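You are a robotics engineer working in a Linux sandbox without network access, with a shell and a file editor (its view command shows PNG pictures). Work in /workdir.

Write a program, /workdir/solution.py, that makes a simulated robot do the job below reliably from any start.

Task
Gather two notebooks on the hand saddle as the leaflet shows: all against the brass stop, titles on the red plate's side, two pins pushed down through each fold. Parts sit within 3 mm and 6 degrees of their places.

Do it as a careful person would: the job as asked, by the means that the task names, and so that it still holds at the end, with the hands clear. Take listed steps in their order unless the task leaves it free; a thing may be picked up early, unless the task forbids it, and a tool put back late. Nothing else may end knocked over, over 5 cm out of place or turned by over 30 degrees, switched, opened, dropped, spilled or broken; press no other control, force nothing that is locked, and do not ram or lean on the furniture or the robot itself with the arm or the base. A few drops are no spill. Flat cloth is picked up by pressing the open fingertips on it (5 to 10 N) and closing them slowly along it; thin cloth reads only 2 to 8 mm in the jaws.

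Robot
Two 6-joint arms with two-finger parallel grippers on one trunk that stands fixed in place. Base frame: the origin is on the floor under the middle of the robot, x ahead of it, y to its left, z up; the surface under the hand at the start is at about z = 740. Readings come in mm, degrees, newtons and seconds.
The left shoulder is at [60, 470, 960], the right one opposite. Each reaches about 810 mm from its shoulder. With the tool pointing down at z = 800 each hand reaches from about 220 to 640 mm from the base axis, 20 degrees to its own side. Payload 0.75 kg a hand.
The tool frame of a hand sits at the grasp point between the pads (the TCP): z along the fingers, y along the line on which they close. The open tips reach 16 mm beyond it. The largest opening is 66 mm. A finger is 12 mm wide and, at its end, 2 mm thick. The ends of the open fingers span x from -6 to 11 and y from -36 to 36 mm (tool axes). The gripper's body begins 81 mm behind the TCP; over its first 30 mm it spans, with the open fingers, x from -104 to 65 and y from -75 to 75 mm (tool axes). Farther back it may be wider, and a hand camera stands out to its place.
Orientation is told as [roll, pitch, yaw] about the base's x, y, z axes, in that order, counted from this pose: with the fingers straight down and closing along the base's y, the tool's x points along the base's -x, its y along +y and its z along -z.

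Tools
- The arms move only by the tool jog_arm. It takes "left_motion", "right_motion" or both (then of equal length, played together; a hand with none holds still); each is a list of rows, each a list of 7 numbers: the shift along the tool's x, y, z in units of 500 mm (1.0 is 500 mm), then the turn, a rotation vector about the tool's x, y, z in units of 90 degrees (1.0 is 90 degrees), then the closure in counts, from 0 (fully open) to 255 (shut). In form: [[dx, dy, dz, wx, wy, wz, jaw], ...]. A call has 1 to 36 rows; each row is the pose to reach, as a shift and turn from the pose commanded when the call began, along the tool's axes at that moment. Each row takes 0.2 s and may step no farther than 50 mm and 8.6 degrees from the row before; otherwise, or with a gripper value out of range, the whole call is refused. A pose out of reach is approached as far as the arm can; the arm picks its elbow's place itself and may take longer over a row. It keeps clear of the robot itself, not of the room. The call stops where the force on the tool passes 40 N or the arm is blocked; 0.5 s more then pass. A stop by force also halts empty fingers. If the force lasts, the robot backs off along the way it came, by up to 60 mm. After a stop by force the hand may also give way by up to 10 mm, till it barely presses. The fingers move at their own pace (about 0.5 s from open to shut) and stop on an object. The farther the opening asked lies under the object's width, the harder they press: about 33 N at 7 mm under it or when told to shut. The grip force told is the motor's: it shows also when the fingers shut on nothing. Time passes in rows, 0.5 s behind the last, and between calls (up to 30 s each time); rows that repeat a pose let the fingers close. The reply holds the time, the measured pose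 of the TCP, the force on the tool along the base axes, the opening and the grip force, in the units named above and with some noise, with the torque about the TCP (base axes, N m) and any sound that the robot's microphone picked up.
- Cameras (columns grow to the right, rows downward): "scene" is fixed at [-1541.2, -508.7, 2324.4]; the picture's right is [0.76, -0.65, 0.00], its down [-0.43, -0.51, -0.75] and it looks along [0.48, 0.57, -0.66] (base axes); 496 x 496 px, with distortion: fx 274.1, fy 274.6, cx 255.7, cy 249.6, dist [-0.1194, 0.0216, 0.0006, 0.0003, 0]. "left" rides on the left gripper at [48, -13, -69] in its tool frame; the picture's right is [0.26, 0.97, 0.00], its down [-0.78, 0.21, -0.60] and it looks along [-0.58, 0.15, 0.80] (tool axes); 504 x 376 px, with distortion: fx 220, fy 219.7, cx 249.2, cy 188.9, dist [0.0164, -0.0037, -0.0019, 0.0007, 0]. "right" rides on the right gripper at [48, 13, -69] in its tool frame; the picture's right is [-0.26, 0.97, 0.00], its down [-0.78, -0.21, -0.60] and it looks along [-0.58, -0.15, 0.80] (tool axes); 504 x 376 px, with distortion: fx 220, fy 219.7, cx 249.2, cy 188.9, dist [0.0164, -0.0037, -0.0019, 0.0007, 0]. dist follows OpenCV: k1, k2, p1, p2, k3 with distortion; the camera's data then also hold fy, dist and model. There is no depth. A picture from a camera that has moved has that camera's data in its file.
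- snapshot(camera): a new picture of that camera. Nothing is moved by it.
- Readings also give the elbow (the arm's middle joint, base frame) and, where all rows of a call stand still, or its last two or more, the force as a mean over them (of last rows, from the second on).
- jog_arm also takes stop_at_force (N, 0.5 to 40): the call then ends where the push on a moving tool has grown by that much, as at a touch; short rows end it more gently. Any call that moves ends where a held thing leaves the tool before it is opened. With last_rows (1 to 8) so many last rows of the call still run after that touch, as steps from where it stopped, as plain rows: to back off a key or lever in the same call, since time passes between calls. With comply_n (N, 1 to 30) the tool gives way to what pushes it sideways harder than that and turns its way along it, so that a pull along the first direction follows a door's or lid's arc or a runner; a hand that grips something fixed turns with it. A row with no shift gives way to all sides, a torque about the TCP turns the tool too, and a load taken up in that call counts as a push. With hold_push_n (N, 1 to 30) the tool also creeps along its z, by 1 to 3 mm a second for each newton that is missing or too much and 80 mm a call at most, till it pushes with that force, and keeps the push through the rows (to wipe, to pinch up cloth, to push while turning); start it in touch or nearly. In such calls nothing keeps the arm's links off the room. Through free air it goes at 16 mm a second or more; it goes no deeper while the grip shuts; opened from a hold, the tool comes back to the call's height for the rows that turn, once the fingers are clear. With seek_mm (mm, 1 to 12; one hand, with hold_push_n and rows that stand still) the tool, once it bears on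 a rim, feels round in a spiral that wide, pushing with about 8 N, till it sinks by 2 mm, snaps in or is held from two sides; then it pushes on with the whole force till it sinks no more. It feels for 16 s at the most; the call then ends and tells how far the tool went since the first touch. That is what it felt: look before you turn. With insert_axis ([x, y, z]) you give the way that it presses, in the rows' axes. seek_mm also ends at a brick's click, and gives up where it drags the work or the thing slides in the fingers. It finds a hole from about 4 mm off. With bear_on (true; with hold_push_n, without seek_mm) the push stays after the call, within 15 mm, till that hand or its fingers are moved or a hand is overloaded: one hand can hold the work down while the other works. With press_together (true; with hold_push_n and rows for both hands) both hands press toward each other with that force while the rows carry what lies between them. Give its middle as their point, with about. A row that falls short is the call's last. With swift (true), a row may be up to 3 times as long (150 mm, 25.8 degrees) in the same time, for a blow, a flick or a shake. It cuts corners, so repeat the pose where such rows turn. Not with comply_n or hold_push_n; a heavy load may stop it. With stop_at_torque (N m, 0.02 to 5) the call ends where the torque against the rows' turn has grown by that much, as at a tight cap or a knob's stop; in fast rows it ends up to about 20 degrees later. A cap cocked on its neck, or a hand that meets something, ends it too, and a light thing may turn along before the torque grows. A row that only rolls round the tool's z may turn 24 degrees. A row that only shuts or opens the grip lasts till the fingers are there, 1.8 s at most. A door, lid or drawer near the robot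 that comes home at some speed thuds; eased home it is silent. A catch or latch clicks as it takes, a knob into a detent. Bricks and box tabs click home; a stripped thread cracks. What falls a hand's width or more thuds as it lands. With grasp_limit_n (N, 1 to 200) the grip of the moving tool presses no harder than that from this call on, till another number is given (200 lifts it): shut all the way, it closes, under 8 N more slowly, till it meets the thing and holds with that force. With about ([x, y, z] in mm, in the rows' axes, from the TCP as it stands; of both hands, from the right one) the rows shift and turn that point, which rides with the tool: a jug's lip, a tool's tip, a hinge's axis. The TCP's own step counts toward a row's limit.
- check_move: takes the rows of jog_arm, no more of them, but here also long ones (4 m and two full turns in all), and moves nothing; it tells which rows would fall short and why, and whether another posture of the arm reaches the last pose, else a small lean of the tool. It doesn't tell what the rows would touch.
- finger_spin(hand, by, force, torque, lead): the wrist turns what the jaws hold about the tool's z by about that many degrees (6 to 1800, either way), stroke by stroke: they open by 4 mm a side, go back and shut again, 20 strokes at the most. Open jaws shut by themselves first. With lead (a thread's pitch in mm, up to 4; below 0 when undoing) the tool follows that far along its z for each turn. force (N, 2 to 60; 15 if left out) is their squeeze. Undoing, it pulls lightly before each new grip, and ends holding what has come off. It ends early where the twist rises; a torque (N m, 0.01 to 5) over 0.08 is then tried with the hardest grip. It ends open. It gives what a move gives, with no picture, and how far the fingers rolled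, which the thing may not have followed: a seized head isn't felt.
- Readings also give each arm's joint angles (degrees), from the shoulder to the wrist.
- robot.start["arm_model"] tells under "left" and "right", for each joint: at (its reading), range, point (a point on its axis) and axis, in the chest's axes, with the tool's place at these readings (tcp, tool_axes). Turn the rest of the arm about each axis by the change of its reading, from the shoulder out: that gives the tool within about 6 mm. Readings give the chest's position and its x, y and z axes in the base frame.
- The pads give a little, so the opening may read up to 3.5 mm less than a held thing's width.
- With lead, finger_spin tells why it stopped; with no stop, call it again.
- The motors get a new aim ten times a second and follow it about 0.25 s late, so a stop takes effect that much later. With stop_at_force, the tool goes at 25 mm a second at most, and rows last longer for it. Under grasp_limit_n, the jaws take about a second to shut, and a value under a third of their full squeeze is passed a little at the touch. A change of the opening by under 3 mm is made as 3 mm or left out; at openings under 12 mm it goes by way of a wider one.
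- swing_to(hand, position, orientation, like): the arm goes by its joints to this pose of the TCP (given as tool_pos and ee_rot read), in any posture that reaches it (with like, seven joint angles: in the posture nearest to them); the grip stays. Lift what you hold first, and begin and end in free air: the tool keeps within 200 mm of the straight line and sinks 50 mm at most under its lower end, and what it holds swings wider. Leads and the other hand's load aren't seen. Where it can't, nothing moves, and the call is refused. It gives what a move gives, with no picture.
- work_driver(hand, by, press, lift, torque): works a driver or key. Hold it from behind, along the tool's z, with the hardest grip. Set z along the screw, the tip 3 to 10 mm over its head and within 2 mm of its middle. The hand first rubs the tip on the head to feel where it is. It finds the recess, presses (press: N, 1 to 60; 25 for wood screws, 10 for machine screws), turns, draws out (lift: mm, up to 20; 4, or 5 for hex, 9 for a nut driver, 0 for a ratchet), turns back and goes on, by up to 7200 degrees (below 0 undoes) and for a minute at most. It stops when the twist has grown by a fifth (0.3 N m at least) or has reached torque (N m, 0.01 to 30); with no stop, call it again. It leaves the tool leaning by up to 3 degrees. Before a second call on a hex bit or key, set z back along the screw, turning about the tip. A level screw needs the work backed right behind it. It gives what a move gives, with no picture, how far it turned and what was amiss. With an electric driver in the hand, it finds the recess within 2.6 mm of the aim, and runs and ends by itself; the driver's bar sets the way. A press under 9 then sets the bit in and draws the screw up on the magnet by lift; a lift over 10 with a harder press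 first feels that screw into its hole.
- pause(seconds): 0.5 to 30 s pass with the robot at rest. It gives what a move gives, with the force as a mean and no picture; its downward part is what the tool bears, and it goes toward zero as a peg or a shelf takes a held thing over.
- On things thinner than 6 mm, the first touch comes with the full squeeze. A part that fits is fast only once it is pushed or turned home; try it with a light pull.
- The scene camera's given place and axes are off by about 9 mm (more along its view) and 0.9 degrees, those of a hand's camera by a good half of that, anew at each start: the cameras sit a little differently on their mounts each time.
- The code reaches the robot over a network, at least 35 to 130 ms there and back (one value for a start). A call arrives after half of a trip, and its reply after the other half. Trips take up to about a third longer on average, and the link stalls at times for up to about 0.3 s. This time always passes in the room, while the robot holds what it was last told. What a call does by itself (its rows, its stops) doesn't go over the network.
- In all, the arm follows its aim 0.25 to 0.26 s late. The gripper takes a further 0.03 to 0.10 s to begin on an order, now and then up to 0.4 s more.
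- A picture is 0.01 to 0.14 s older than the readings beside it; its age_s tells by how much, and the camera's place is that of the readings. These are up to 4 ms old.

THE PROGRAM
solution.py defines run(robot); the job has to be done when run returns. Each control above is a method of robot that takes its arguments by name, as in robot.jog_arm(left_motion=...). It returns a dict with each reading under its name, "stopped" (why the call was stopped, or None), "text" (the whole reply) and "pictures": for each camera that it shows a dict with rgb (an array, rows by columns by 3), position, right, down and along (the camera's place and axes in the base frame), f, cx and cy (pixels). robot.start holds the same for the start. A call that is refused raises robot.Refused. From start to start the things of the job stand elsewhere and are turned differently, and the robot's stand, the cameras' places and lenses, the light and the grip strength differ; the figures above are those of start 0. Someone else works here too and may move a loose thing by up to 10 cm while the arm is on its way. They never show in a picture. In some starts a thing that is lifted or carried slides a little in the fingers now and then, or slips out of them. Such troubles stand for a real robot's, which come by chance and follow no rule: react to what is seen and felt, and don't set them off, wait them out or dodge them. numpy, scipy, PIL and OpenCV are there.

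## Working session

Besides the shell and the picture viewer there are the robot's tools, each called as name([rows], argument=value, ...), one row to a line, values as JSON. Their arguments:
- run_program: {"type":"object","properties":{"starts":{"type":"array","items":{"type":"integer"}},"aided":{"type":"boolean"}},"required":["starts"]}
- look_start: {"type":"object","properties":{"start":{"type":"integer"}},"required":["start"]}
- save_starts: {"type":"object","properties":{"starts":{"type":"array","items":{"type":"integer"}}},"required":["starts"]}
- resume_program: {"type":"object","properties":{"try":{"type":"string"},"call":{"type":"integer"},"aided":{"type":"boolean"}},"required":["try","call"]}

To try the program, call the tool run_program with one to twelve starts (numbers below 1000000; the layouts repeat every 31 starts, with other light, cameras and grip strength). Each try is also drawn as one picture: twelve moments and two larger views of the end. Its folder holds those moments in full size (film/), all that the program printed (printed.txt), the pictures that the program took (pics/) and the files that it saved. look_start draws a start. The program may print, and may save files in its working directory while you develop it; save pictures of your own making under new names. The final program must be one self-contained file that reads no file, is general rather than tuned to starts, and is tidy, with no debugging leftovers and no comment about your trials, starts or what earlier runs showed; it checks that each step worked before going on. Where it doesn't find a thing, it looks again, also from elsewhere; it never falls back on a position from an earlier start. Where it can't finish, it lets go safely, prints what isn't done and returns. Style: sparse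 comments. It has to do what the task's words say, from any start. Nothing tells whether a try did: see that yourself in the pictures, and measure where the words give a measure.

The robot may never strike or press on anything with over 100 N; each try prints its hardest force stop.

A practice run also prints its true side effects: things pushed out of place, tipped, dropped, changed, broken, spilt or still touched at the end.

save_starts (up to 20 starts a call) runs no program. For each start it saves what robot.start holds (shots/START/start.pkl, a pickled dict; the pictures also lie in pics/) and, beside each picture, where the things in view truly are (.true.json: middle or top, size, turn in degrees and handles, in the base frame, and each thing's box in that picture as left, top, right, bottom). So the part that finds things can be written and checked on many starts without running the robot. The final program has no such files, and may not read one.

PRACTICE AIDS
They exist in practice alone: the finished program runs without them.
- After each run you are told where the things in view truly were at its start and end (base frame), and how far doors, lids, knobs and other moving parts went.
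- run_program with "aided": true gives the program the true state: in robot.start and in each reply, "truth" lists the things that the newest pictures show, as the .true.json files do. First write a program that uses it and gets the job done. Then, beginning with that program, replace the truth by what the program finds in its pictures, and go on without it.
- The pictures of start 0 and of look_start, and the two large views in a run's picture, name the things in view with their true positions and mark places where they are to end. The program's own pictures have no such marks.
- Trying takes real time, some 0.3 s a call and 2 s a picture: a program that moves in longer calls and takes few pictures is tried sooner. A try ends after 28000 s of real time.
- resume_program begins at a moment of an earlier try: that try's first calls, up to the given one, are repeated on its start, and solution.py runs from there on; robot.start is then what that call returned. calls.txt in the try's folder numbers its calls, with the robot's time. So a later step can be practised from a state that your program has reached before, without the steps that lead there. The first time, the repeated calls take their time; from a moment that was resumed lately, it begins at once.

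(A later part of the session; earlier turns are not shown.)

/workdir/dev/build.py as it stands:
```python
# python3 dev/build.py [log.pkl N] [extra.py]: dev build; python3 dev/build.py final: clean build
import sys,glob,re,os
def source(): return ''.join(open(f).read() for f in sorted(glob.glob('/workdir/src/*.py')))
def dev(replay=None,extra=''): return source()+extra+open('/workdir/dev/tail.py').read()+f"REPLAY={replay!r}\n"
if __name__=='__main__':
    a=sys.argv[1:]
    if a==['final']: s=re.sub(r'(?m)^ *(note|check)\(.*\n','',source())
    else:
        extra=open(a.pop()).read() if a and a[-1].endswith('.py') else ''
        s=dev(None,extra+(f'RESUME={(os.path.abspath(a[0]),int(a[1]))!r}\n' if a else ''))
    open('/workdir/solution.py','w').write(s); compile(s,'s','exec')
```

resume_program(try="043_start100", call=138, aided=true)

```text
start 100: the program ran to its end; ended at 257 s after 34 calls; force stops 0; side effects: none; picture: runs/046_start100/film.png
truly, at the start (base frame, mm): gathering saddle middle [509.0, 23.0, 824.0], turned -92.0 degrees; white folded section middle [353.0, 393.0, 795.0], turned 99.0 degrees; white folded section middle [616.0, -261.0, 793.0], turned -20.0 degrees; yellow folded section middle [339.0, -120.0, 795.0], turned -92.0 degrees; yellow folded section middle [610.0, 363.0, 795.0], turned -24.0 degrees; blue folded section middle [461.0, 315.0, 795.0], turned -92.0 degrees; blue folded section middle [321.0, -361.0, 795.0], turned -93.0 degrees; teal folded cover middle [367.0, 168.0, 795.0], turned -12.0 degrees; purple folded cover middle [436.0, -304.0, 795.0], turned 91.0 degrees; red register pin middle [325.0, 54.0, 782.0], turned -92.0 degrees; red register pin middle [323.0, 4.0, 782.0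], turned -92.0 degrees; red register pin middle [379.0, 52.0, 782.0], turned -92.0 degrees; red register pin middle [378.0, 2.0, 782.0], turned -92.0 degrees; gathering board middle [450.0, 25.0, 757.0], turned -92.0 degrees
truly, at the end (base frame, mm): gathering saddle middle [510.0, 23.0, 824.0], turned -92.0 degrees; white folded section middle [512.0, 95.0, 855.0], turned 88.0 degrees; white folded section middle [506.0, -57.0, 836.0], turned 88.0 degrees; yellow folded section middle [610.0, 363.0, 795.0], turned -24.0 degrees; blue folded section middle [461.0, 315.0, 795.0], turned -92.0 degrees; blue folded section middle [321.0, -361.0, 795.0], turned -93.0 degrees; teal folded cover middle [367.0, 168.0, 795.0], turned -12.0 degrees; purple folded cover middle [436.0, -304.0, 795.0], turned 91.0 degrees; gathering board middle [450.0, 25.0, 757.0], turned -92.0 degrees; gathering leaflet middle [785.0, 65.0, 873.0], turned -96.0 degrees
```

```bash
cd /workdir; python3 dev/build.py; cat runs/046_start100/notes.txt | sed 's/\.0\b//g'
```

```text
1 [518.8, 194, 890.4] [4, -2.8, 0.8] [([510, 23, 824], 0), ([513, 104, 836], 0), ([507, -52, 836], 0)]
2 [518.9, 191.3, 891.3] [3.9, -2.4, 0] [([510, 23, 824], 0), ([513, 104, 836], 0), ([507, -52, 836], 0)]
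3 [518.6, 189.4, 890.7] [3.7, -1.2, -1.3] [([510, 23, 824], 0), ([513, 104, 835], 0), ([507, -52, 835], 0)]
4 [518.3, 186.1, 891.3] [3.6, -1.6, -0.2] [([510, 23, 824], 0), ([513, 102, 836], 0), ([507, -52, 836], 0)]
5 [518.3, 185, 890.5] [4.6, -0.3, 1.4] [([510, 23, 824], 0), ([513, 100, 835], 0), ([507, -52, 835], 0)]
6 [517.2, 182.2, 890.5] [3.8, -1.4, -0.3] [([510, 23, 824], 0), ([513, 98, 836], 0), ([507, -52, 835], 0)]
7 [517.4, 182, 890.5] [4.2, -0.5, -0.1] [([510, 23, 824], 0), ([512, 89, 855], 16), ([506, -57, 835], 0)]
8 [517.3, 181.9, 890.4] [5.3, -1.3, 0] [([510, 23, 824], 0), ([512, 89, 855], 16), ([506, -57, 835], 0)]
9 [516.8, 182, 890.5] [0.2, -1.5, -1.2] [([510, 23, 824], 0), ([512, 89, 855], 16), ([506, -57, 835], 0)]
10 [516.2, 183.1, 890.6] [-0.6, -0.3, -1.2] [([510, 23, 824], 0), ([512, 89, 855], 16), ([506, -57, 835], 0)]
11 [515.5, 184.3, 890.3] [-2.5, 0.5, -2] [([510, 23, 824], 0), ([512, 89, 855], 16), ([506, -57, 835], 0)]
12 [515.7, 184.6, 890.4] [-2.1, -0.1, -1.5] [([510, 23, 824], 0), ([512, 89, 855], 16), ([506, -57, 835], 0)]
13 [515.4, 186.2, 893.4] [0.7, -1.6, -4.2] [([510, 23, 824], 0), ([512, 94, 855], 15), ([506, -57, 836], 0)]
14 [516.2, 191, 901.6] [0.4, -0.9, -4.6] [([510, 23, 824], 0), ([512, 95, 855], 15), ([506, -57, 836], 0)]
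15 [516.9, 195, 910.8] [0.9, -0.8, -4.9] [([510, 23, 824], 0), ([512, 95, 855], 15), ([506, -57, 836], 0)]
16 [517.1, 196.9, 914.7] [0.5, -0.9, -4.3] [([510, 23, 824], 0), ([512, 95, 855], 15), ([506, -57, 836], 0)]
17 [517.2, 196.9, 915] [1.2, -1.2, -3.9] [([510, 23, 824], 0), ([512, 95, 855], 15), ([506, -57, 836], 0)]
```

```bash
cd /workdir; wc -l src/*.py; ls runs | tail -20; cat src/e_job.py
```

```text
   297 src/a_geom.py
   697 src/b_vision.py
   321 src/c_motion.py
   260 src/d_plan.py
   686 src/e_job.py
  2261 total
042_start47
042_start50
042_start51
042_start55
042_start59
042_start63
042_start71
043_start100
043_start101
043_start103
043_start104
043_start93
043_start95
043_start96
043_start97
043_start98
043_start99
044_start100
045_start100
046_start100

# ---------------------------------------------------------------- the job

LAYERS = (("white", "white"), ("yellow", "yellow"), ("blue", "blue"), ("teal", "purple"))
STOCK = ([("board", "wood"), ("saddle", "steel")] + [("section", colour) for pair in LAYERS[:3] for colour in pair]
         + [("cover", colour) for colour in LAYERS[3]] + [("pin", "red")] * 4)
FOLD_CENTRE = STOP_HALF + FOLD_LENGTH / 2
OVERHANG = 154.8 - STOP_HALF - FOLD_LENGTH
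HOLES = [half * (FOLD_CENTRE + out) for out in (-FOLD_HOLE, FOLD_HOLE) for half in (1, -1)]
FULL_GRIP, FOLD_GRIP, SPINE = 200, 4, 4.1
PLATE = grid((-146, -48), (-56, -40), (12.6, 14))
SURE, LIKELY = 1.15, 0.9

# Doubts about a pose: three turns, then three shifts.
LOOSE = {"board": (0.03, 0.03, 3, 10, 10, 0.1), "saddle": (0.05, 0.05, 2, 4, 4, 0.1), "pin": (2, 2, 0, 3, 3, 1),
         "section": (3, 2, 2, 3, 3, 2), "cover": (3, 2, 2, 3, 3, 2)}
ASTRIDE, JOLT = (0.2, 0.1, 0.1, 2.5, 0.15, 0.1), (0.1, 0.1, 0.4, 1.2, 1.2, 0.3)
FOLD_SLIDE, PIN_SLIDE = (1.2, 1.2, 0.3, 1, 0.1, 0.4), (0.7, 0.7, 0, 0.2, 0.2, 0.3)


def outlooks(hand, variant):
    g, (dx, dy, yaw) = SIDE[hand], ((0, 0, 0), (-30, -45, -35), (15, 40, 30))[variant % 3]
    return [within_reach(hand, pointing((x + dx, (y + dy) * g, z), (turned + yaw) * g, lean), 585)
            for x, y, z, turned, lean in ((330, 300, 1090, 5, -10), (480, 330, 1080, 5, -15),
                                          (400, 330, 1080, -70, -10), (370, 90, 1050, -10, 0))]


def parking(hand):
    return pointing((300, 430 * SIDE[hand], 1080), -72 * SIDE[hand], -10)


class Job:
    def __init__(self, robot):
        self.robot, self.scene = robot, Scene(STOCK)
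        self.arms = {hand: Arm(robot, self.scene, hand) for hand in HANDS}
        self.board, self.saddle, *self.parts = self.scene.things
        self.stacks, self.pins, self.holes = {-1: [], 1: []}, [], list(HOLES)
        self.rounds, self.levels, self.plan, self.pin_lean = 0, dict.fromkeys(HANDS, 0.0), NO_PLAN, None
        self.mishaps = []

    @property
    def begun(self):
        return self.plan is not NO_PLAN

    @property
    def done(self):
        return self.stacks[-1] + self.stacks[1] + self.pins

    def loose(self, colour=None):
        busy = self.done + [arm.held for arm in self.arms.values()]
        return [t for t in self.parts if t not in busy and colour in (None, t.colour)]

    def on_saddle(self, thing):
        return inv(self.scene.frame(self.saddle)) @ self.scene.frame(thing)

    def other(self, arm):
        return self.arms[HANDS[arm.hand == "left"]]

    def look(self, arm, thing=None, spread=None, others=()):
        expect(arm.holds or not arm.held, f"the {arm.held} slipped out")
        view = arm.snap()
        self.scene.observe(view, [thing])
        note(*odd(self, thing))
        if thing:
            self.scene.track(view, thing, spread, others)
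        return view

    def confirm(self, thing, least, trouble):
        """Checks the fit of a thing; less is asked each time that a new search has led back to the same doubt."""
        expect(thing.support > least - 0.08 * self.mishaps.count(trouble), trouble)

    def park(self, arm):
        if np.linalg.norm(arm.tool[:3, 3] - parking(arm.hand)[:3, 3]) > 60:
            arm.travel(parking(arm.hand), 1.2)

    def take_over(self, hand):
        self.park(self.other(self.arms[hand]))
        return self.arms[hand]

    # ------------------------------------------------------------ finding

    def look_round(self):
        scene, views = self.scene, []
        for arm in (arm for arm in self.arms.values() if not arm.held):
            own = []
            if arm.opening < OPEN - 2:
                arm.grip(OPEN)
            for m in outlooks(arm.hand, self.rounds):
                arm.swing(m)
                own.append(arm.snap())
            arm.swing(parking(arm.hand))
            if arm.hand not in scene.mounts:
                scene.mounts[arm.hand] = fit_mount(own, arm.nominal_mount)
                for view in own:
                    view.mask_fingers(scene.mounts[arm.hand])
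            views += own
        self.rounds += 1
        return views

    def assign(self, things, found):
        """Gives the best of the found poses to the things that were nearest to them."""
        found = [item for item in distinct(found, 18 if things[0].kind == "pin" else 38) if item[0] > LIKELY][:len(things)]
        ways = np.array([np.linalg.norm(t.local[:3, 3] - m[:3, 3]) ** 0.5 for t in things for _, m in found])
        for thing in things:
            thing.score = 0.0
        for i, j in zip(*linear_sum_assignment(ways.reshape(len(things), -1))):
            thing, (things[i].score, m) = things[i], found[j]
            agreement = m[:3, 0] @ thing.local[:3, 0]
            thing.facing *= abs(agreement) > 0.7
            self.scene.put(thing, m @ turn(2, 180 * (agreement < 0)), LOOSE[thing.kind])

    def locate(self, views):
        """Finds the saddle and all loose things anew."""
        scene, doubt = self.scene, self.scene.cov.copy()
        for view in views:
            scene.observe(view, scene.things[1:])
        for view in views:
            scene.aim(view)
        scene.cov, centre = doubt, self.board.local[:2, 3]
        tops = ("steel", *(colour for half, stack in self.stacks.items() if self.begun
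                           for layer in LAYERS[max(len(stack) - 1, 0):len(stack) + 1] for colour in [layer[half > 0]]))
        found = search(views, "saddle", tops, centre, 1)
        if self.saddle.score:
            found.append(refine(views, template("saddle", tops), self.saddle.local, 4, False))
        self.assign([self.saddle], found)
        saddle, bare = scene.frame(self.saddle), [scene.masked(view, self.done) for view in views]
        for kind, colour in dict.fromkeys((t.kind, t.colour) for t in self.loose()):
            things = self.loose(colour)
            found = search(bare, kind, colour, centre, len(things), BOARD_Z + PIN_LENGTH * (kind == "pin"))
            found += [refine(views, template(kind, colour), saddle @ place, 5, True) for place in self.next_places(colour)]
            self.assign(things, found)
        self.sort_pins(bare)
        for view in views:
            scene.observe(view, [t for t in self.parts if not t.score])
        for thing in [t for t in self.loose() if t.kind == "cover"] + ([] if self.done else [self.saddle]):
            for view in views:
                scene.aim(view)
                scene.judge_facing(view, thing)
            if thing.facing < 0:
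                scene.turn_round(thing)

    def sort_pins(self, views):
        """Tells the pins that stand in their blocks from those that have strayed, and looks for these."""
        scene, pins = self.scene, self.loose("red")
        for pin in pins:
            pin.stray = pin.score < LIKELY + 0.1
            pin.block = pin.block if pin.stray else pin.local
        strays = [pin for pin in pins if pin.stray]
        if strays and self.pin_lean is not None:
            views = [scene.masked(view, [pin for pin in pins if not pin.stray]) for view in views]
            for view in views:
                view.blank([apply(inv(view.camera) @ scene.frame(self.saddle), PLATE)], 3)
            self.assign(strays, stray_heads(views, self.board.local[:2, 3], len(strays)))

    def next_places(self, colour):
        """Where on the saddle a fold of this colour may have landed: astride, or with one end on the stop."""
        return [shift(half * x, 0, z) @ turn(1, half * pitch) for half, stack in self.stacks.items()
                if len(stack) < len(LAYERS) and LAYERS[len(stack)][half > 0] == colour
                for x, z, pitch in [(FOLD_CENTRE + gap, SEAT_HEIGHTS[len(stack)], 0) for gap in (3, 25, 50)]
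                + [(50, 62 + 2 * len(stack), 16 - 1.6 * len(stack))]]

    def survey(self):
        """Looks over the board, and from further places while anything is in doubt."""
        scene, views, first = self.scene, [], not self.rounds
        wanted = [self.saddle] + ([] if any(arm.held for arm in self.arms.values()) else self.loose())
        for _ in range(3):
            views += self.look_round()
            now = dict(scene.readings)
            if first:
                scene.reset()
                scene.put(self.board, find_board(scene, views), LOOSE["board"])
            self.locate(views)
            scene.readings.update(now)
            note("survey", [round(t.facing, 1) for t in scene.things if t.kind in ("saddle", "cover")], [round(t.score, 1) for t in scene.things[1:]])
            if all(t.score > SURE and (t.facing > 0.8 or t.kind in ("section", "pin")) for t in wanted):
                break
        if not self.saddle.score:
            raise Impasse("the saddle is not to be seen")

    def confirm_saddle(self, arm):
        """Judges by the last picture or, where that leaves a doubt, by one of the parked hand."""
        def verdict():
            samples = sum(t.samples for t in things)
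            note("saddle", samples, round(sum(t.samples * t.support for t in things) / max(samples, 1), 2))
            return np.sign(sum(t.samples * (t.support - 0.5) for t in things)) * (samples >= 30)

        things = [self.saddle] + [stack[-1] for stack in self.stacks.values() if stack and stack[-1].tracked]
        first = verdict()
        if first <= 0:
            self.look(self.other(arm))
            expect((verdict() or first) >= 0, "the saddle is not where it was")

    # ------------------------------------------------------------ folds

    def seat(self, fold, half):
        """The fold's place in the saddle's frame; a section may face either way."""
        turned = fold.kind == "section" and self.on_saddle(fold)[0, 0] < 0
        return shift(half * FOLD_CENTRE, 0, SEAT_HEIGHTS[len(self.stacks[half])]) @ turn(2, 180 * turned)

    def gap(self, fold, half):
        return half * self.on_saddle(fold)[0, 3] - FOLD_CENTRE

    def goals(self, fold, half):
        """Where to let go with a leaf grasp, whose finger needs the end to overhang, and with a spine grasp.

        For the sake of reach the fold may be rolled; a rolled leaf is let go from higher up.
        """
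        def goal(gap, roll, pivot, rise, flip):
            return seat @ shift(half * gap, 0, pivot + rise) @ turn(0, roll) @ turn(2, flip) @ shift(z=-pivot)

        seat = self.scene.frame(self.saddle) @ shift(*self.seat(fold, half)[:3, 3])
        flips = (0,) if fold.kind == "cover" else (0, 180)
        return ([(extra + (roll / 10) ** 2, goal(gap, roll, 25, 7 + 1.5 * abs(roll), flip))
                 for gap, extra in ((32, 0), (48, 1.5)) for roll in range(-32, 33, 8) for flip in flips],
                [(AIRBORNE + extra + (roll / 6) ** 2, goal(gap, roll, FOLD_HEIGHT, 0, flip))
                 for gap, extra in ((3, 0), (24, 1), (42, 2)) for roll in range(-18, 19, 6) for flip in flips])

    def sight(self, arm, fold, scale=1.0, others=(), least=0.55):
        view = self.look(arm, fold, scale * np.array(ASTRIDE if fold.parent else (1, 1, 1, 2, 2, 1)), others)
        check("pick", self, fold)
        self.confirm(fold, least, f"the {fold} is not where it was")
        if fold.kind == "cover":
            self.scene.judge_facing(view, fold)
            note("facing", round(fold.facing, 1))
            expect(fold.facing > 0, f"the {fold} faces the other way")

    def approach(self, arm, fold, plan):
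        """Brings the open fingers to both sides of the ridge or of a leaf."""
        arm.open_to(plan.grasps.opening)
        arm.travel(self.scene.frame(fold) @ backed(plan, 65))
        for distance, speed in ((27, 0.4), (0, 0.3)):
            self.sight(arm, fold)
            expect(arm.go(self.scene.frame(fold) @ backed(plan, distance), speed), f"the way to the {fold} is blocked")

    def pinch(self, arm, fold, grasp):
        """Closes lightly on the very spine, as the slanted leaves squeeze out of a grip. The opening tells the depth."""
        for attempt in range(12):
            self.sight(arm, fold, 0.5)
            spine, level = self.scene.frame(fold) @ grasp, self.levels[arm.hand]
            arm.trim(raised(spine, level), tolerance=(1.5, 1.5, 0.5))
            arm.grip(0, FOLD_GRIP)
            height = (apply(arm.tool, TIP) - apply(spine, TIP))[2]
            depth = max((arm.opening - SPINE) / (2 * SLOPE), -3)
            note("pinch", round(level, 1), f"{height:.1f}:{arm.opening}")
            if SPINE - 0.55 - 0.05 * attempt < arm.opening < SPINE + 0.5 + 0.04 * attempt:
                return
            better = 0.6 * (height + depth - level)
            self.levels[arm.hand] = np.clip(level + (better if arm.opening > SPINE else min(better, 0)), -6, 6)
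            arm.grip(16)
        raise Trouble(f"the fingers find no hold on the {fold}")

    def lift_by_leaf(self, arm, fold, grasp):
        self.sight(arm, fold, least=0.4)
        arm.trim(self.scene.frame(fold) @ grasp, tolerance=(1.2, 1.2, 2.5))
        arm.grip(0, FULL_GRIP)
        note("leaf", arm.opening)
        self.take(arm, fold, arm.tool, apply(grasp, TIP), (1.5, 1, 1.5, 1, 0.5, 1))
        arm.go(raised(arm.tool, 8), 0.15)

    def lift_by_spine(self, arm, fold, grasp):
        """Takes a fold up; its spine swivels to lie flat between the fingers."""
        for _ in range(5):
            self.pinch(arm, fold, grasp)
            closed = arm.tool
            arm.go(raised(closed, 8), 0.1)
            note("lifted", arm.opening)
            if arm.opening > SPINE - 1:
                point = (apply(grasp, TIP)[0], 0, FOLD_HEIGHT - PINCH_DEPTH)
                self.take(arm, fold, closed, point, (3, 2, 2, 1.5, 0.5, 1.5))
                swivel = Rotation.from_rotvec(0.8 * np.cross((0, 1, 0), fold.local[1, :3]) * np.sign(fold.local[1, 1]))
                fold.local = fold.local @ shift(*point) @ pose(swivel.as_matrix()) @ inv(shift(*point))
                return
            if arm.opening > 1.6:
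                arm.go(closed, 0.1, free=False)
            arm.grip(16)
        raise Trouble(f"the {fold} does not stay in the fingers")

    def take(self, arm, thing, tool, point, spread):
        """Notes that the fingers, at this pose, have centred a point of the thing between them."""
        thing.origin = self.scene.frame(thing)
        local = inv(tool) @ thing.origin
        local[1, 3] -= apply(local, point)[1]
        self.scene.put(thing, local, spread, arm.hand)
        arm.held, arm.width = thing, arm.opening

    def release(self, arm, place, parent=None):
        thing, arm.held = arm.held, None
        self.scene.put(thing, place, np.zeros(6), parent)
< truncated lines 316-428 >
...er place on the board."""
        planner, start, goals = Planner(self.scene, fold), self.scene.frame(fold), self.goals(fold, half)
        direct = planner.direct(start, goals)
        relay = planner.relay(start, goals, min(direct.cost - 1.5, WORST)) if direct.cost > 5 else NO_PLAN
        return (relay, False) if relay.hand else (direct, True)

    def carry(self, fold, half):
        plan, direct = self.route(fold, half)
        note("plan", fold, half, plan.hand, round(plan.cost, 1), direct, "LEAF" if plan.grasps is LEAVES else "SPINE", describe(plan.grasp), plan.hand and untwist(inv(self.scene.frame(self.saddle)) @ plan.goal))
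        expect(plan.hand, f"the {fold} cannot be reached")
        arm, self.plan = self.take_over(plan.hand), plan
        self.approach(arm, fold, plan)
        (self.lift_by_leaf if plan.grasps is LEAVES else self.lift_by_spine)(arm, fold, plan.grasp)
        way = plan.grasps is PINCHES and not direct and Planner(self.scene, fold).glide(fold.origin, plan)
        note("glide", bool(way)) if plan.grasps is PINCHES else 0
        if way:
            return self.set_down(arm, plan.goal, way)
        arm.go(raised(arm.tool, 40), 0.6)
        self.watch_fold(arm, fold)
        if direct:
            self.hang(arm, fold, half, plan)
        else:
            self.set_down(arm, plan.goal)

    def gather(self, fold, half):
        """Brings a fold nearer to its place; tells whether it is there."""
        expect(fold.score, f"the {fold} is not to be seen standing")
        off, gap = untwist(inv(self.seat(fold, half)) @ self.on_saddle(fold)), self.gap(fold, half)
        astride = np.abs(off[:3]).max() < 4 and np.abs(off[4:]).max() < 3.5 and -3 < gap < 70
        if not astride:
            self.carry(fold, half)
        elif (gap < 1.5 and fold.parent is self.saddle) or self.slide(fold, half):
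            self.scene.put(fold, shift(half * 0.6) @ self.seat(fold, half), (0, 0, 0, 0.7, 0, 0), self.saddle)
            return True

    # ------------------------------------------------------------ pins

    def inspect(self, pin):
        """Finds out from close by how a stray pin lies."""
        scene, head, views = self.scene, apply(self.scene.frame(pin), (0, 0, -PIN_HEAD / 2)), []
        arm = self.take_over(min(HANDS, key=lambda hand: np.linalg.norm(head - shoulder(hand))))
        arm.open_to(OPEN)
        for _ in range(2):
            taken = [unit(view.camera[:3, 3] - head) for view in views]
            post = viewpoint(scene, arm.hand, head, lambda d: 6 * (1 - d[:, 2]) + sum(60 * np.maximum(d @ t - 0.75, 0) for t in taken),
                             150, scene.solids([pin]))
            expect(post is not None, "a fallen pin cannot be looked at")
            arm.travel(post)
            views.append(self.look(arm))
        for view in views:
            scene.aim(view)
        before, results = scene.state(), []
        for top, m in pin_poses(views, head):
            scene.restore(before)
            scene.put(pin, m, (3, 3, 0, 1.5, 1.5, 1.5))
            for view in views:
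                scene.fit(view, [pin])
                top += pin.support
            results.append((top, scene.state()))
        top, state = max(results, key=lambda result: result[0])
        scene.restore(state)
        note("inspect", [round(r[0], 1) for r in results], scene.frame(pin)[:3, 3], scene.frame(pin)[:3, 2] * 10)
        check("stray", self, pin)
        expect(top > 2.5, "a fallen pin is not to be made out")

    def pick_pin(self, arm, pin, take):
        scene = self.scene
        grasp = inv(pin_frame(scene, pin)) @ take

        def tool(height):
            return raised(pin_frame(scene, pin) @ grasp, height)

        scene.put(pin, pin_frame(scene, pin), (3, 3, 0, 3, 3, 2 if pin.stray else 0.7))
        arm.open_to(PIN_OPENING)
        arm.travel(tool(60))
        for height, spread in ((28, 1), (0, 1), (None, 0.5)):
            self.look(arm, pin, (spread, spread, 0, spread, spread, spread if pin.stray else 0.1))
            check("pick", self, pin)
            self.confirm(pin, 0.55, "a pin is not where it was")
            if height is not None:
                expect(arm.go(tool(height), 0.4), "the way to a pin is blocked")
        arm.trim(tool(-1.5 * pin.stray), tolerance=(0.8, 0.8, 1 if pin.stray else 2))
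        arm.grip(0, FULL_GRIP)
        note("grip", arm.opening)
        expect(8 < arm.opening < 27, "the fingers missed a pin")
        self.take(arm, pin, arm.tool, (0, 0, -PIN_GRIP_DEPTH), (3, 3, 0, 1, 1, 1))
        self.draw(arm, pin)

    def draw(self, arm, pin):
        """Lifts a pin out of its block, without forcing one that jams."""
        start = arm.tool
        for _ in range(5):
            if arm.go(raised(start, 40), 0.2, stop_at_force=22) or arm.tool[2, 3] > start[2, 3] + 28:
                self.look(arm, pin, PIN_SLIDE)
                check("held", self, pin)
                return
        arm.go(start, 0.1, free=False)
        self.release(arm, pin.origin)
        arm.go(raised(start, 50), 0.4)
        raise Trouble("a pin sticks in its block")

    def insert(self, arm, x, push):
        scene, pin, helper, notches = self.scene, arm.held, self.other(arm), [0.7 * np.sign(x)]

        def hole():
            return apply(scene.frame(self.saddle), (x, 0, HOLE_Z))

        def tool(height, aim=(0, 0)):
            """Holds the pin upright with its tip this far along the way that it will sink."""
            held, way = push @ pin.local, arm.sink_axes(hole())[2]
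            upright = Rotation.from_rotvec(np.cross(held[:3, 2], (0, 0, 1))).as_matrix() @ held[:3, :3]
            arc = max(height + 2, 0) * way * (1, 1, 0) / way[2]
            aside = scene.frame(self.saddle)[:3, :2] @ aim
            return pose(upright, hole() + aside + arc + (0, 0, PIN_LENGTH + height)) @ inv(pin.local)

        def point():
            return apply(pin.local, (0, 0, -PIN_LENGTH))

        def watch(scale=1.0):
            """The tip's offset from the hole, in the saddle's axes, and whether the shaft is seen to pass outside."""
            views = [self.look(viewer, pin, scale * share * np.array(PIN_SLIDE)) for viewer, share in viewers]
            off = apply(self.on_saddle(pin), (0, 0, -PIN_LENGTH)) - (x, 0, HOLE_Z)
            notches.append(scene.notch(views[-1], x) if off[2] > 3 else None)
            note("tip", f"{pin.support:.2f}/{pin.samples}", off, arm.force[2], notches[-1], truerr(self, pin))
            return off, off[2] < -6 and any(scene.shaft_outside(view, x, -off[2] - 1) for view in views)

        def descend(aim):
            """Takes the tip down by stages for as long as it stays inside; tells where it got to."""
            arm.sink(apply(arm.tool, point())[2] - hole()[2] + 12)
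            for least, leeway, heights in ((6, 2.9, [-23]), (14.5, 3.4, [-32, -46])):
                off, outside = watch(least / 6)
                if outside or -off[2] < least or abs(off[1]) > leeway or abs(off[0]) > 4.5:
                    return False, off
                for height in heights:
                    arm.go(tool(height, aim * (height > -30) / 2), 0.1, free=False)
            for height in (-50, -54, None):
                off, outside = watch(2)
                astray = outside or abs(off[1]) > 4.5 or pin.support < 0.5
                if astray or off[2] < -40 or not height:
                    return not astray and off[2] < -30, off
                arm.go(tool(height), 0.1, free=False)

        arm.travel(tool(30))
        scene.loosen(self.saddle, JOLT)
        self.look(arm, pin, np.multiply(PIN_SLIDE, 2))
        self.confirm_saddle(arm)
        own = unit(((push @ scene.mounts[arm.hand])[:3, 3] - hole()) * (1, 1, 0))

        def wish(ways):
            """Best is a low view across the own camera's, yet not right along the ridge."""
            beside = 4 * np.exp(-(ways @ scene.frame(self.saddle)[:3, 1] / 0.22) ** 2)
            return beside + 2 / np.maximum(1 - (unit(ways[:, :2]) @ own[:2]) ** 2, 0.01) + (np.maximum(ways[:, 2] - 0.5, 0) / 0.25) ** 2

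        post = viewpoint(scene, helper.hand, hole() + (0, 0, 12), wish, 150, arm_solids(arm.hand, tool(0)) + arm_solids(arm.hand, tool(-42)))
        viewers = [(arm, 1)] if post is None else [(helper, 1), (arm, 0.5)]
        if post is not None:
            helper.open_to(OPEN)
            helper.travel(post)
            note("post", apply(inv(scene.frame(self.saddle)), (post @ scene.mounts[helper.hand])[:3, 3]) - (x, 0, HOLE_Z), "own", own @ scene.frame(self.saddle)[:3, :3] * 10)
            self.look(helper, pin, PIN_SLIDE)
        aim, aside, detours = np.zeros(2), 0.0, np.sign(x) * np.array([0.15, 1.0, -0.6, 1.8])
        for attempt in range(9):
            expect(attempt < 8, "a pin does not find its hole")
            arm.go(tool(9, aim), 0.2)
            for number in range(8):
                height = watch(4 if attempt and not number else 1)[0][2]
                aim = np.array([0.7 * np.mean([n for n in notches if n is not None][-2:]) + detours[0], aside])
                miss = apply(tool(height, aim), point()) - apply(arm.tool, point())
                if np.linalg.norm(miss) < 0.8 and 1.5 < height < 13:
                    break
                arm.trim(tool(7, aim), point(), (0.55, 0.55, 4.5), 8, arm.sink_axes(hole()))
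            down, off = descend(aim)
            if down:
                break
            note("MISS", aim)
            # A pin that has got into the cover's hole was held up by a lower fold.
            detours = np.roll(detours, -int(off[2] < -2.5 and abs(off[1]) < 2))
            aside = np.clip(0.7 * aside - off[1] / 5, -1.2, 1.2)
        self.release(arm, shift(x, 0, PIN_SEAT_Z), self.saddle)
        arm.go(raised(arm.tool, 35), 0.4)
        self.look(arm, pin, (1, 1, 0, 0.7, 0.7, 1.5))
        check("done", self, pin)
        arm.go(raised(arm.tool, 30), 0.6)
        expect(pin.support > 0.55 and np.linalg.norm(pin.local[:3, 3] - (x, 0, PIN_SEAT_Z)) < 4, "a pin is not down in its hole")
        return pin

    def fasten(self):
        """Sets a pin into the first open hole; a stray pin goes first, into the hole that suits it."""
        scene = self.scene
        seats = {x: scene.frame(self.saddle) @ shift(x, 0, PIN_SEAT_Z) for x in self.holes}
        arm = next((arm for arm in self.arms.values() if arm.held), None)
        if arm:
            push = best_pin_grasp(scene, arm.hand, arm.held, seats[self.holes[0]], self.pin_lean, 50, 12)[1]
            expect(push is not None, "a hole cannot be reached")
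        else:
            pins = [t for t in self.loose("red") if t.score]
            expect(pins, "no pin is to be seen")
            strays = [t for t in pins if t.stray][:1]
            for pin in strays:
                self.inspect(pin)
                for x, seat in seats.items():
                    if np.linalg.norm(scene.frame(pin)[:3, 3] - seat[:3, 3]) < 3:
                        return self.pinned(pin, x)
            plans = {x: plan_pin(scene, strays or pins, seats[x]) for x in (self.holes if strays else self.holes[:1])}
            self.holes.sort(key=lambda x: plans[x][0] if x in plans else np.inf)
            cost, hand, pin, lean, take, push = plans[self.holes[0]]
            note("pin plan", self.holes[0], hand, round(cost, 1), hand and describe(inv(scene.frame(self.saddle)) @ push))
            expect(hand, "a pin or its hole cannot be reached")
            arm, self.pin_lean = self.take_over(hand), lean
            self.pick_pin(arm, pin, take)
        return self.pinned(self.insert(arm, self.holes[0], push), self.holes[0])

    def pinned(self, pin, x):
        self.scene.put(pin, shift(x, 0, PIN_SEAT_Z), (1, 1, 0, 0.5, 0.5, 0.5), self.saddle)
        self.pins.append(pin)
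        self.holes = [other for other in HOLES if other in self.holes and other != x]
        return True

    # ------------------------------------------------------------ the whole

    def free_hands(self, keep=()):
        """Puts back what the hands still hold, but for the kinds to keep, and parks them."""
        for arm in sorted(self.arms.values(), key=lambda arm: bool(arm.held)):
            if arm.held and not arm.holds:
                self.release(arm, self.scene.frame(arm.held))
            elif arm.held and arm.held.kind not in keep:
                self.set_down(arm, arm.held.origin)
            elif not arm.held and arm.opening < PIN_OPENING - 2:
                arm.grip(PIN_OPENING)
            self.park(arm)
        for thing in self.loose():
            if thing.parent:
                self.scene.put(thing, self.scene.frame(thing), LOOSE[thing.kind])

    def persist(self, step, *arguments):
        """Repeats a step till it is done; after a mishap everything is looked for again."""
        mishaps = self.mishaps = []
        for _ in range(12):
            try:
                if mishaps and mishaps[-1]:
                    self.free_hands(keep=("pin",))
                    self.survey()
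                    mishaps.append(None)
                if step(*arguments):
                    return
            except (Trouble, self.robot.Refused) as trouble:
                note("TROUBLE", trouble)
                mishaps.append(str(trouble))
                if mishaps.count(mishaps[-1]) > 3:
                    break
        raise Impasse(next((trouble for trouble in mishaps[::-1] if trouble), "a fold does not come up to the stop"))

    def effort(self, folds, half):
        plans = [self.route(fold, side) for fold, side in zip(folds, (half, -half))]
        return sum(plan.cost + 3 * (not direct) for plan, direct in plans)

    def work(self):
        self.arms["right"].swing(parking("right"))
        self.survey()
        self.assemble()

    def assemble(self):
        left_half = 1 if self.scene.frame(self.saddle)[1, 0] > 0 else -1
        for layer, colours in enumerate(LAYERS):
            for half in (half for half in (left_half, -left_half)[::1 if layer % 2 else -1] if len(self.stacks[half]) == layer):
                folds = sorted(self.loose(colours[half > 0]), key=lambda t: -t.local[1, 3] * half * left_half)
                if len(folds) == 2 and self.effort(folds, half) > 22:
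                    folds = min(folds, folds[::-1], key=lambda order: self.effort(order, half))
                self.persist(self.gather, folds[0], half)
                self.stacks[half].append(folds[0])
        while self.holes:
            self.persist(self.fasten)


def run(robot):
    job = Job(robot)
    try:
        job.work()
    except Exception as reason:
        note(traceback.format_exc()) if not isinstance(reason, Impasse) else 0
        print(f"Not done, as {reason}. Still to place:", ", ".join(str(t) for t in job.parts if t not in job.done))
    for _ in range(3):
        try:
            return job.free_hands()
        except (Trouble, robot.Refused) as reason:
            print(f"The hands are not clear yet, as {reason}.")
```

```bash
cd /workdir; sed -n 312,432p src/e_job.py
```

```text
        self.watch_fold(arm, fold)
        steps = ((wide, 16), (wide, 1)) if wide > 10 else ((5, 22), (-1, 14), (-1.5, 1))
        for number, (gap, height) in enumerate(steps):
            if arm.holds and number:
                self.look(arm, fold, FOLD_SLIDE)
                check("held", self, fold)
            if arm.holds:
                arm.go(tool(gap, height), 0.25, free=False)
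        self.release(arm, shift(half * np.clip(self.gap(fold, half), 0.5, 60)) @ self.seat(fold, half), self.saddle)
        self.leave(arm, fold, half)

    def draw_back(self, arm):
        """The way out of the last grasp on a fold."""
        out = arm.tool @ shift(z=-35 * (self.plan.grasps is LEAVES))
        return line(arm.tool, out) + line(out, raised(out, 50))[1:]

    def leave(self, arm, fold, half):
        """Rises from a fold on the saddle and looks where it has come to rest."""
        self.scene.loosen(self.saddle, (0, 0, 0.2, 1.2, 0.5, 0))
        for lower in self.stacks[half]:
            lower.tracked = False
        way = self.draw_back(arm)
        inward = pose(pos=-half * 35 * (self.plan.grasps is not LEAVES) * self.scene.frame(self.saddle)[:3, 0]) @ way[-1]
        arm.follow(way + line(way[-1], inward)[1:], 0.5)
        self.look(arm, fold, ASTRIDE)
        check("left", self, fold)
        self.confirm(fold, 0.55, f"the {fold} did not settle on the saddle")

    def slide(self, fold, half):
        """Pushes a fold along the saddle, the fingertips passing just over its end; tells whether it is at the stop."""
        scene, seat = self.scene, self.seat(fold, half)
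        plan = Planner(scene, fold).carry(scene.frame(fold), [(0, scene.frame(self.saddle) @ seat)], PUSHES, WORST)
        note("slide plan", fold, plan.hand, round(plan.cost, 1), describe(plan.grasp))
        expect(plan.hand, f"the {fold} cannot be reached")
        arm, room = self.take_over(plan.hand), seat[2, 3] + FOLD_HEIGHT - RIDGE_Z
        depth, corner = min(room / 2, 6), apply(inv(plan.grasp), (half * seat[0, 0] * FOLD_LENGTH / 2, 0, FOLD_HEIGHT))

        def tool(gap, rise=0.0):
            return scene.frame(self.saddle) @ shift(half * gap, 0, rise - depth) @ seat @ plan.grasp

        def pushed(gap, last):
            """Moves the fingertips in to this gap and tells how far short they stay, and the fold's shift if it stayed."""
            before = self.gap(fold, half)
            if last:
                arm.shove(tool(gap, -0.7), corner, 0.15)
            else:
                arm.go(tool(gap, -1), 0.15, free=False)
            short = half * (apply(arm.tool, corner) - apply(tool(gap), corner)) @ scene.frame(self.saddle)[:3, 0]
            scene.put(fold, shift(half * np.clip(gap + short, 0.3, before)) @ seat, (0, 0, 0, 1.5, 0, 0), self.saddle)
            note("z1", round((apply(arm.tool, corner) - apply(tool(0), corner))[2], 1), round(short, 1), arm.force)
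            return short, [half * seat[0, 0] * (before - self.gap(fold, half))]

        arm.open_to(0)
        arm.travel(tool(max(self.gap(fold, half) + 12, OVERHANG + 8), 30))
        self.sight(arm, fold)
        for attempt in range(4):
            start = max(self.gap(fold, half) + 7, OVERHANG + 4)
            expect(arm.go(tool(start), 0.3), f"the way to the {fold} is blocked")
            self.sight(arm, fold)
            if self.gap(fold, half) > OVERHANG + 6:
                self.sight(arm, fold, others=pushed(OVERHANG + 4, False)[1])
            arm.trim(tool(OVERHANG + 4), corner, (2.5, 1.5, max(room / 2 - 1.5, 0.8)), tries=6)
            note("z0", round((apply(arm.tool, corner) - apply(tool(0), corner))[2], 1))
            short, unmoved = pushed(-1.5 - 0.7 * attempt, True)
            arm.shove(tool(short + 4, 1), corner, 0.2)
            arm.go(tool(OVERHANG + 4, 25), 0.4, free=False)
            self.sight(arm, fold, others=unmoved)
            note("pushed", f"{depth:.1f} short {short:.1f} gap {self.gap(fold, half):.1f}")
            home = self.gap(fold, half) < min(1.2 + 0.5 * attempt, 2.2)
            if home:
                break
            depth = np.clip(depth + (-1 if short > 8 else 1) * (self.gap(fold, half) > 4), -1, room + 1)
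        arm.go(raised(arm.tool, 30), 0.6)
        return home

    def set_down(self, arm, place, way=None):
        thing = arm.held
        if way:
            expect(arm.follow(line(arm.tool, way[0]) + way[1:], 0.4), f"the {thing} was stopped on its way")
        else:
            arm.travel(raised(place @ inv(thing.local), 30))
        self.look(arm, thing, FOLD_SLIDE)
        arm.go(raised(place @ inv(thing.local), 1), 0.2, free=False)
        self.release(arm, place)
        arm.follow(line(arm.tool, raised(arm.tool, 60)) if thing.kind == "pin" else self.draw_back(arm), 0.5)
        self.look(arm, thing, (1, 1, 3, 4, 4, 1))
        check("set", self, thing)

    def route(self, fold, half):
        """The best plan for a fold, and whether it leads straight to the saddle or to a better place on the board."""
        planner, start, goals = Planner(self.scene, fold), self.scene.frame(fold), self.goals(fold, half)
        direct = planner.direct(start, goals)
        relay = planner.relay(start, goals, min(direct.cost - 1.5, WORST)) if direct.cost > 5 else NO_PLAN
        return (relay, False) if relay.hand else (direct, True)

    def carry(self, fold, half):
        plan, direct = self.route(fold, half)
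        note("plan", fold, half, plan.hand, round(plan.cost, 1), direct, "LEAF" if plan.grasps is LEAVES else "SPINE", describe(plan.grasp), plan.hand and untwist(inv(self.scene.frame(self.saddle)) @ plan.goal))
        expect(plan.hand, f"the {fold} cannot be reached")
        arm, self.plan = self.take_over(plan.hand), plan
        self.approach(arm, fold, plan)
        (self.lift_by_leaf if plan.grasps is LEAVES else self.lift_by_spine)(arm, fold, plan.grasp)
        way = plan.grasps is PINCHES and not direct and Planner(self.scene, fold).glide(fold.origin, plan)
        note("glide", bool(way)) if plan.grasps is PINCHES else 0
        if way:
            return self.set_down(arm, plan.goal, way)
        arm.go(raised(arm.tool, 40), 0.6)
        self.watch_fold(arm, fold)
        if direct:
            self.hang(arm, fold, half, plan)
        else:
            self.set_down(arm, plan.goal)

    def gather(self, fold, half):
        """Brings a fold nearer to its place; tells whether it is there."""
        expect(fold.score, f"the {fold} is not to be seen standing")
        off, gap = untwist(inv(self.seat(fold, half)) @ self.on_saddle(fold)), self.gap(fold, half)
        astride = np.abs(off[:3]).max() < 4 and np.abs(off[4:]).max() < 3.5 and -3 < gap < 70
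        if not astride:
            self.carry(fold, half)
        elif (gap < 1.5 and fold.parent is self.saddle) or self.slide(fold, half):
```

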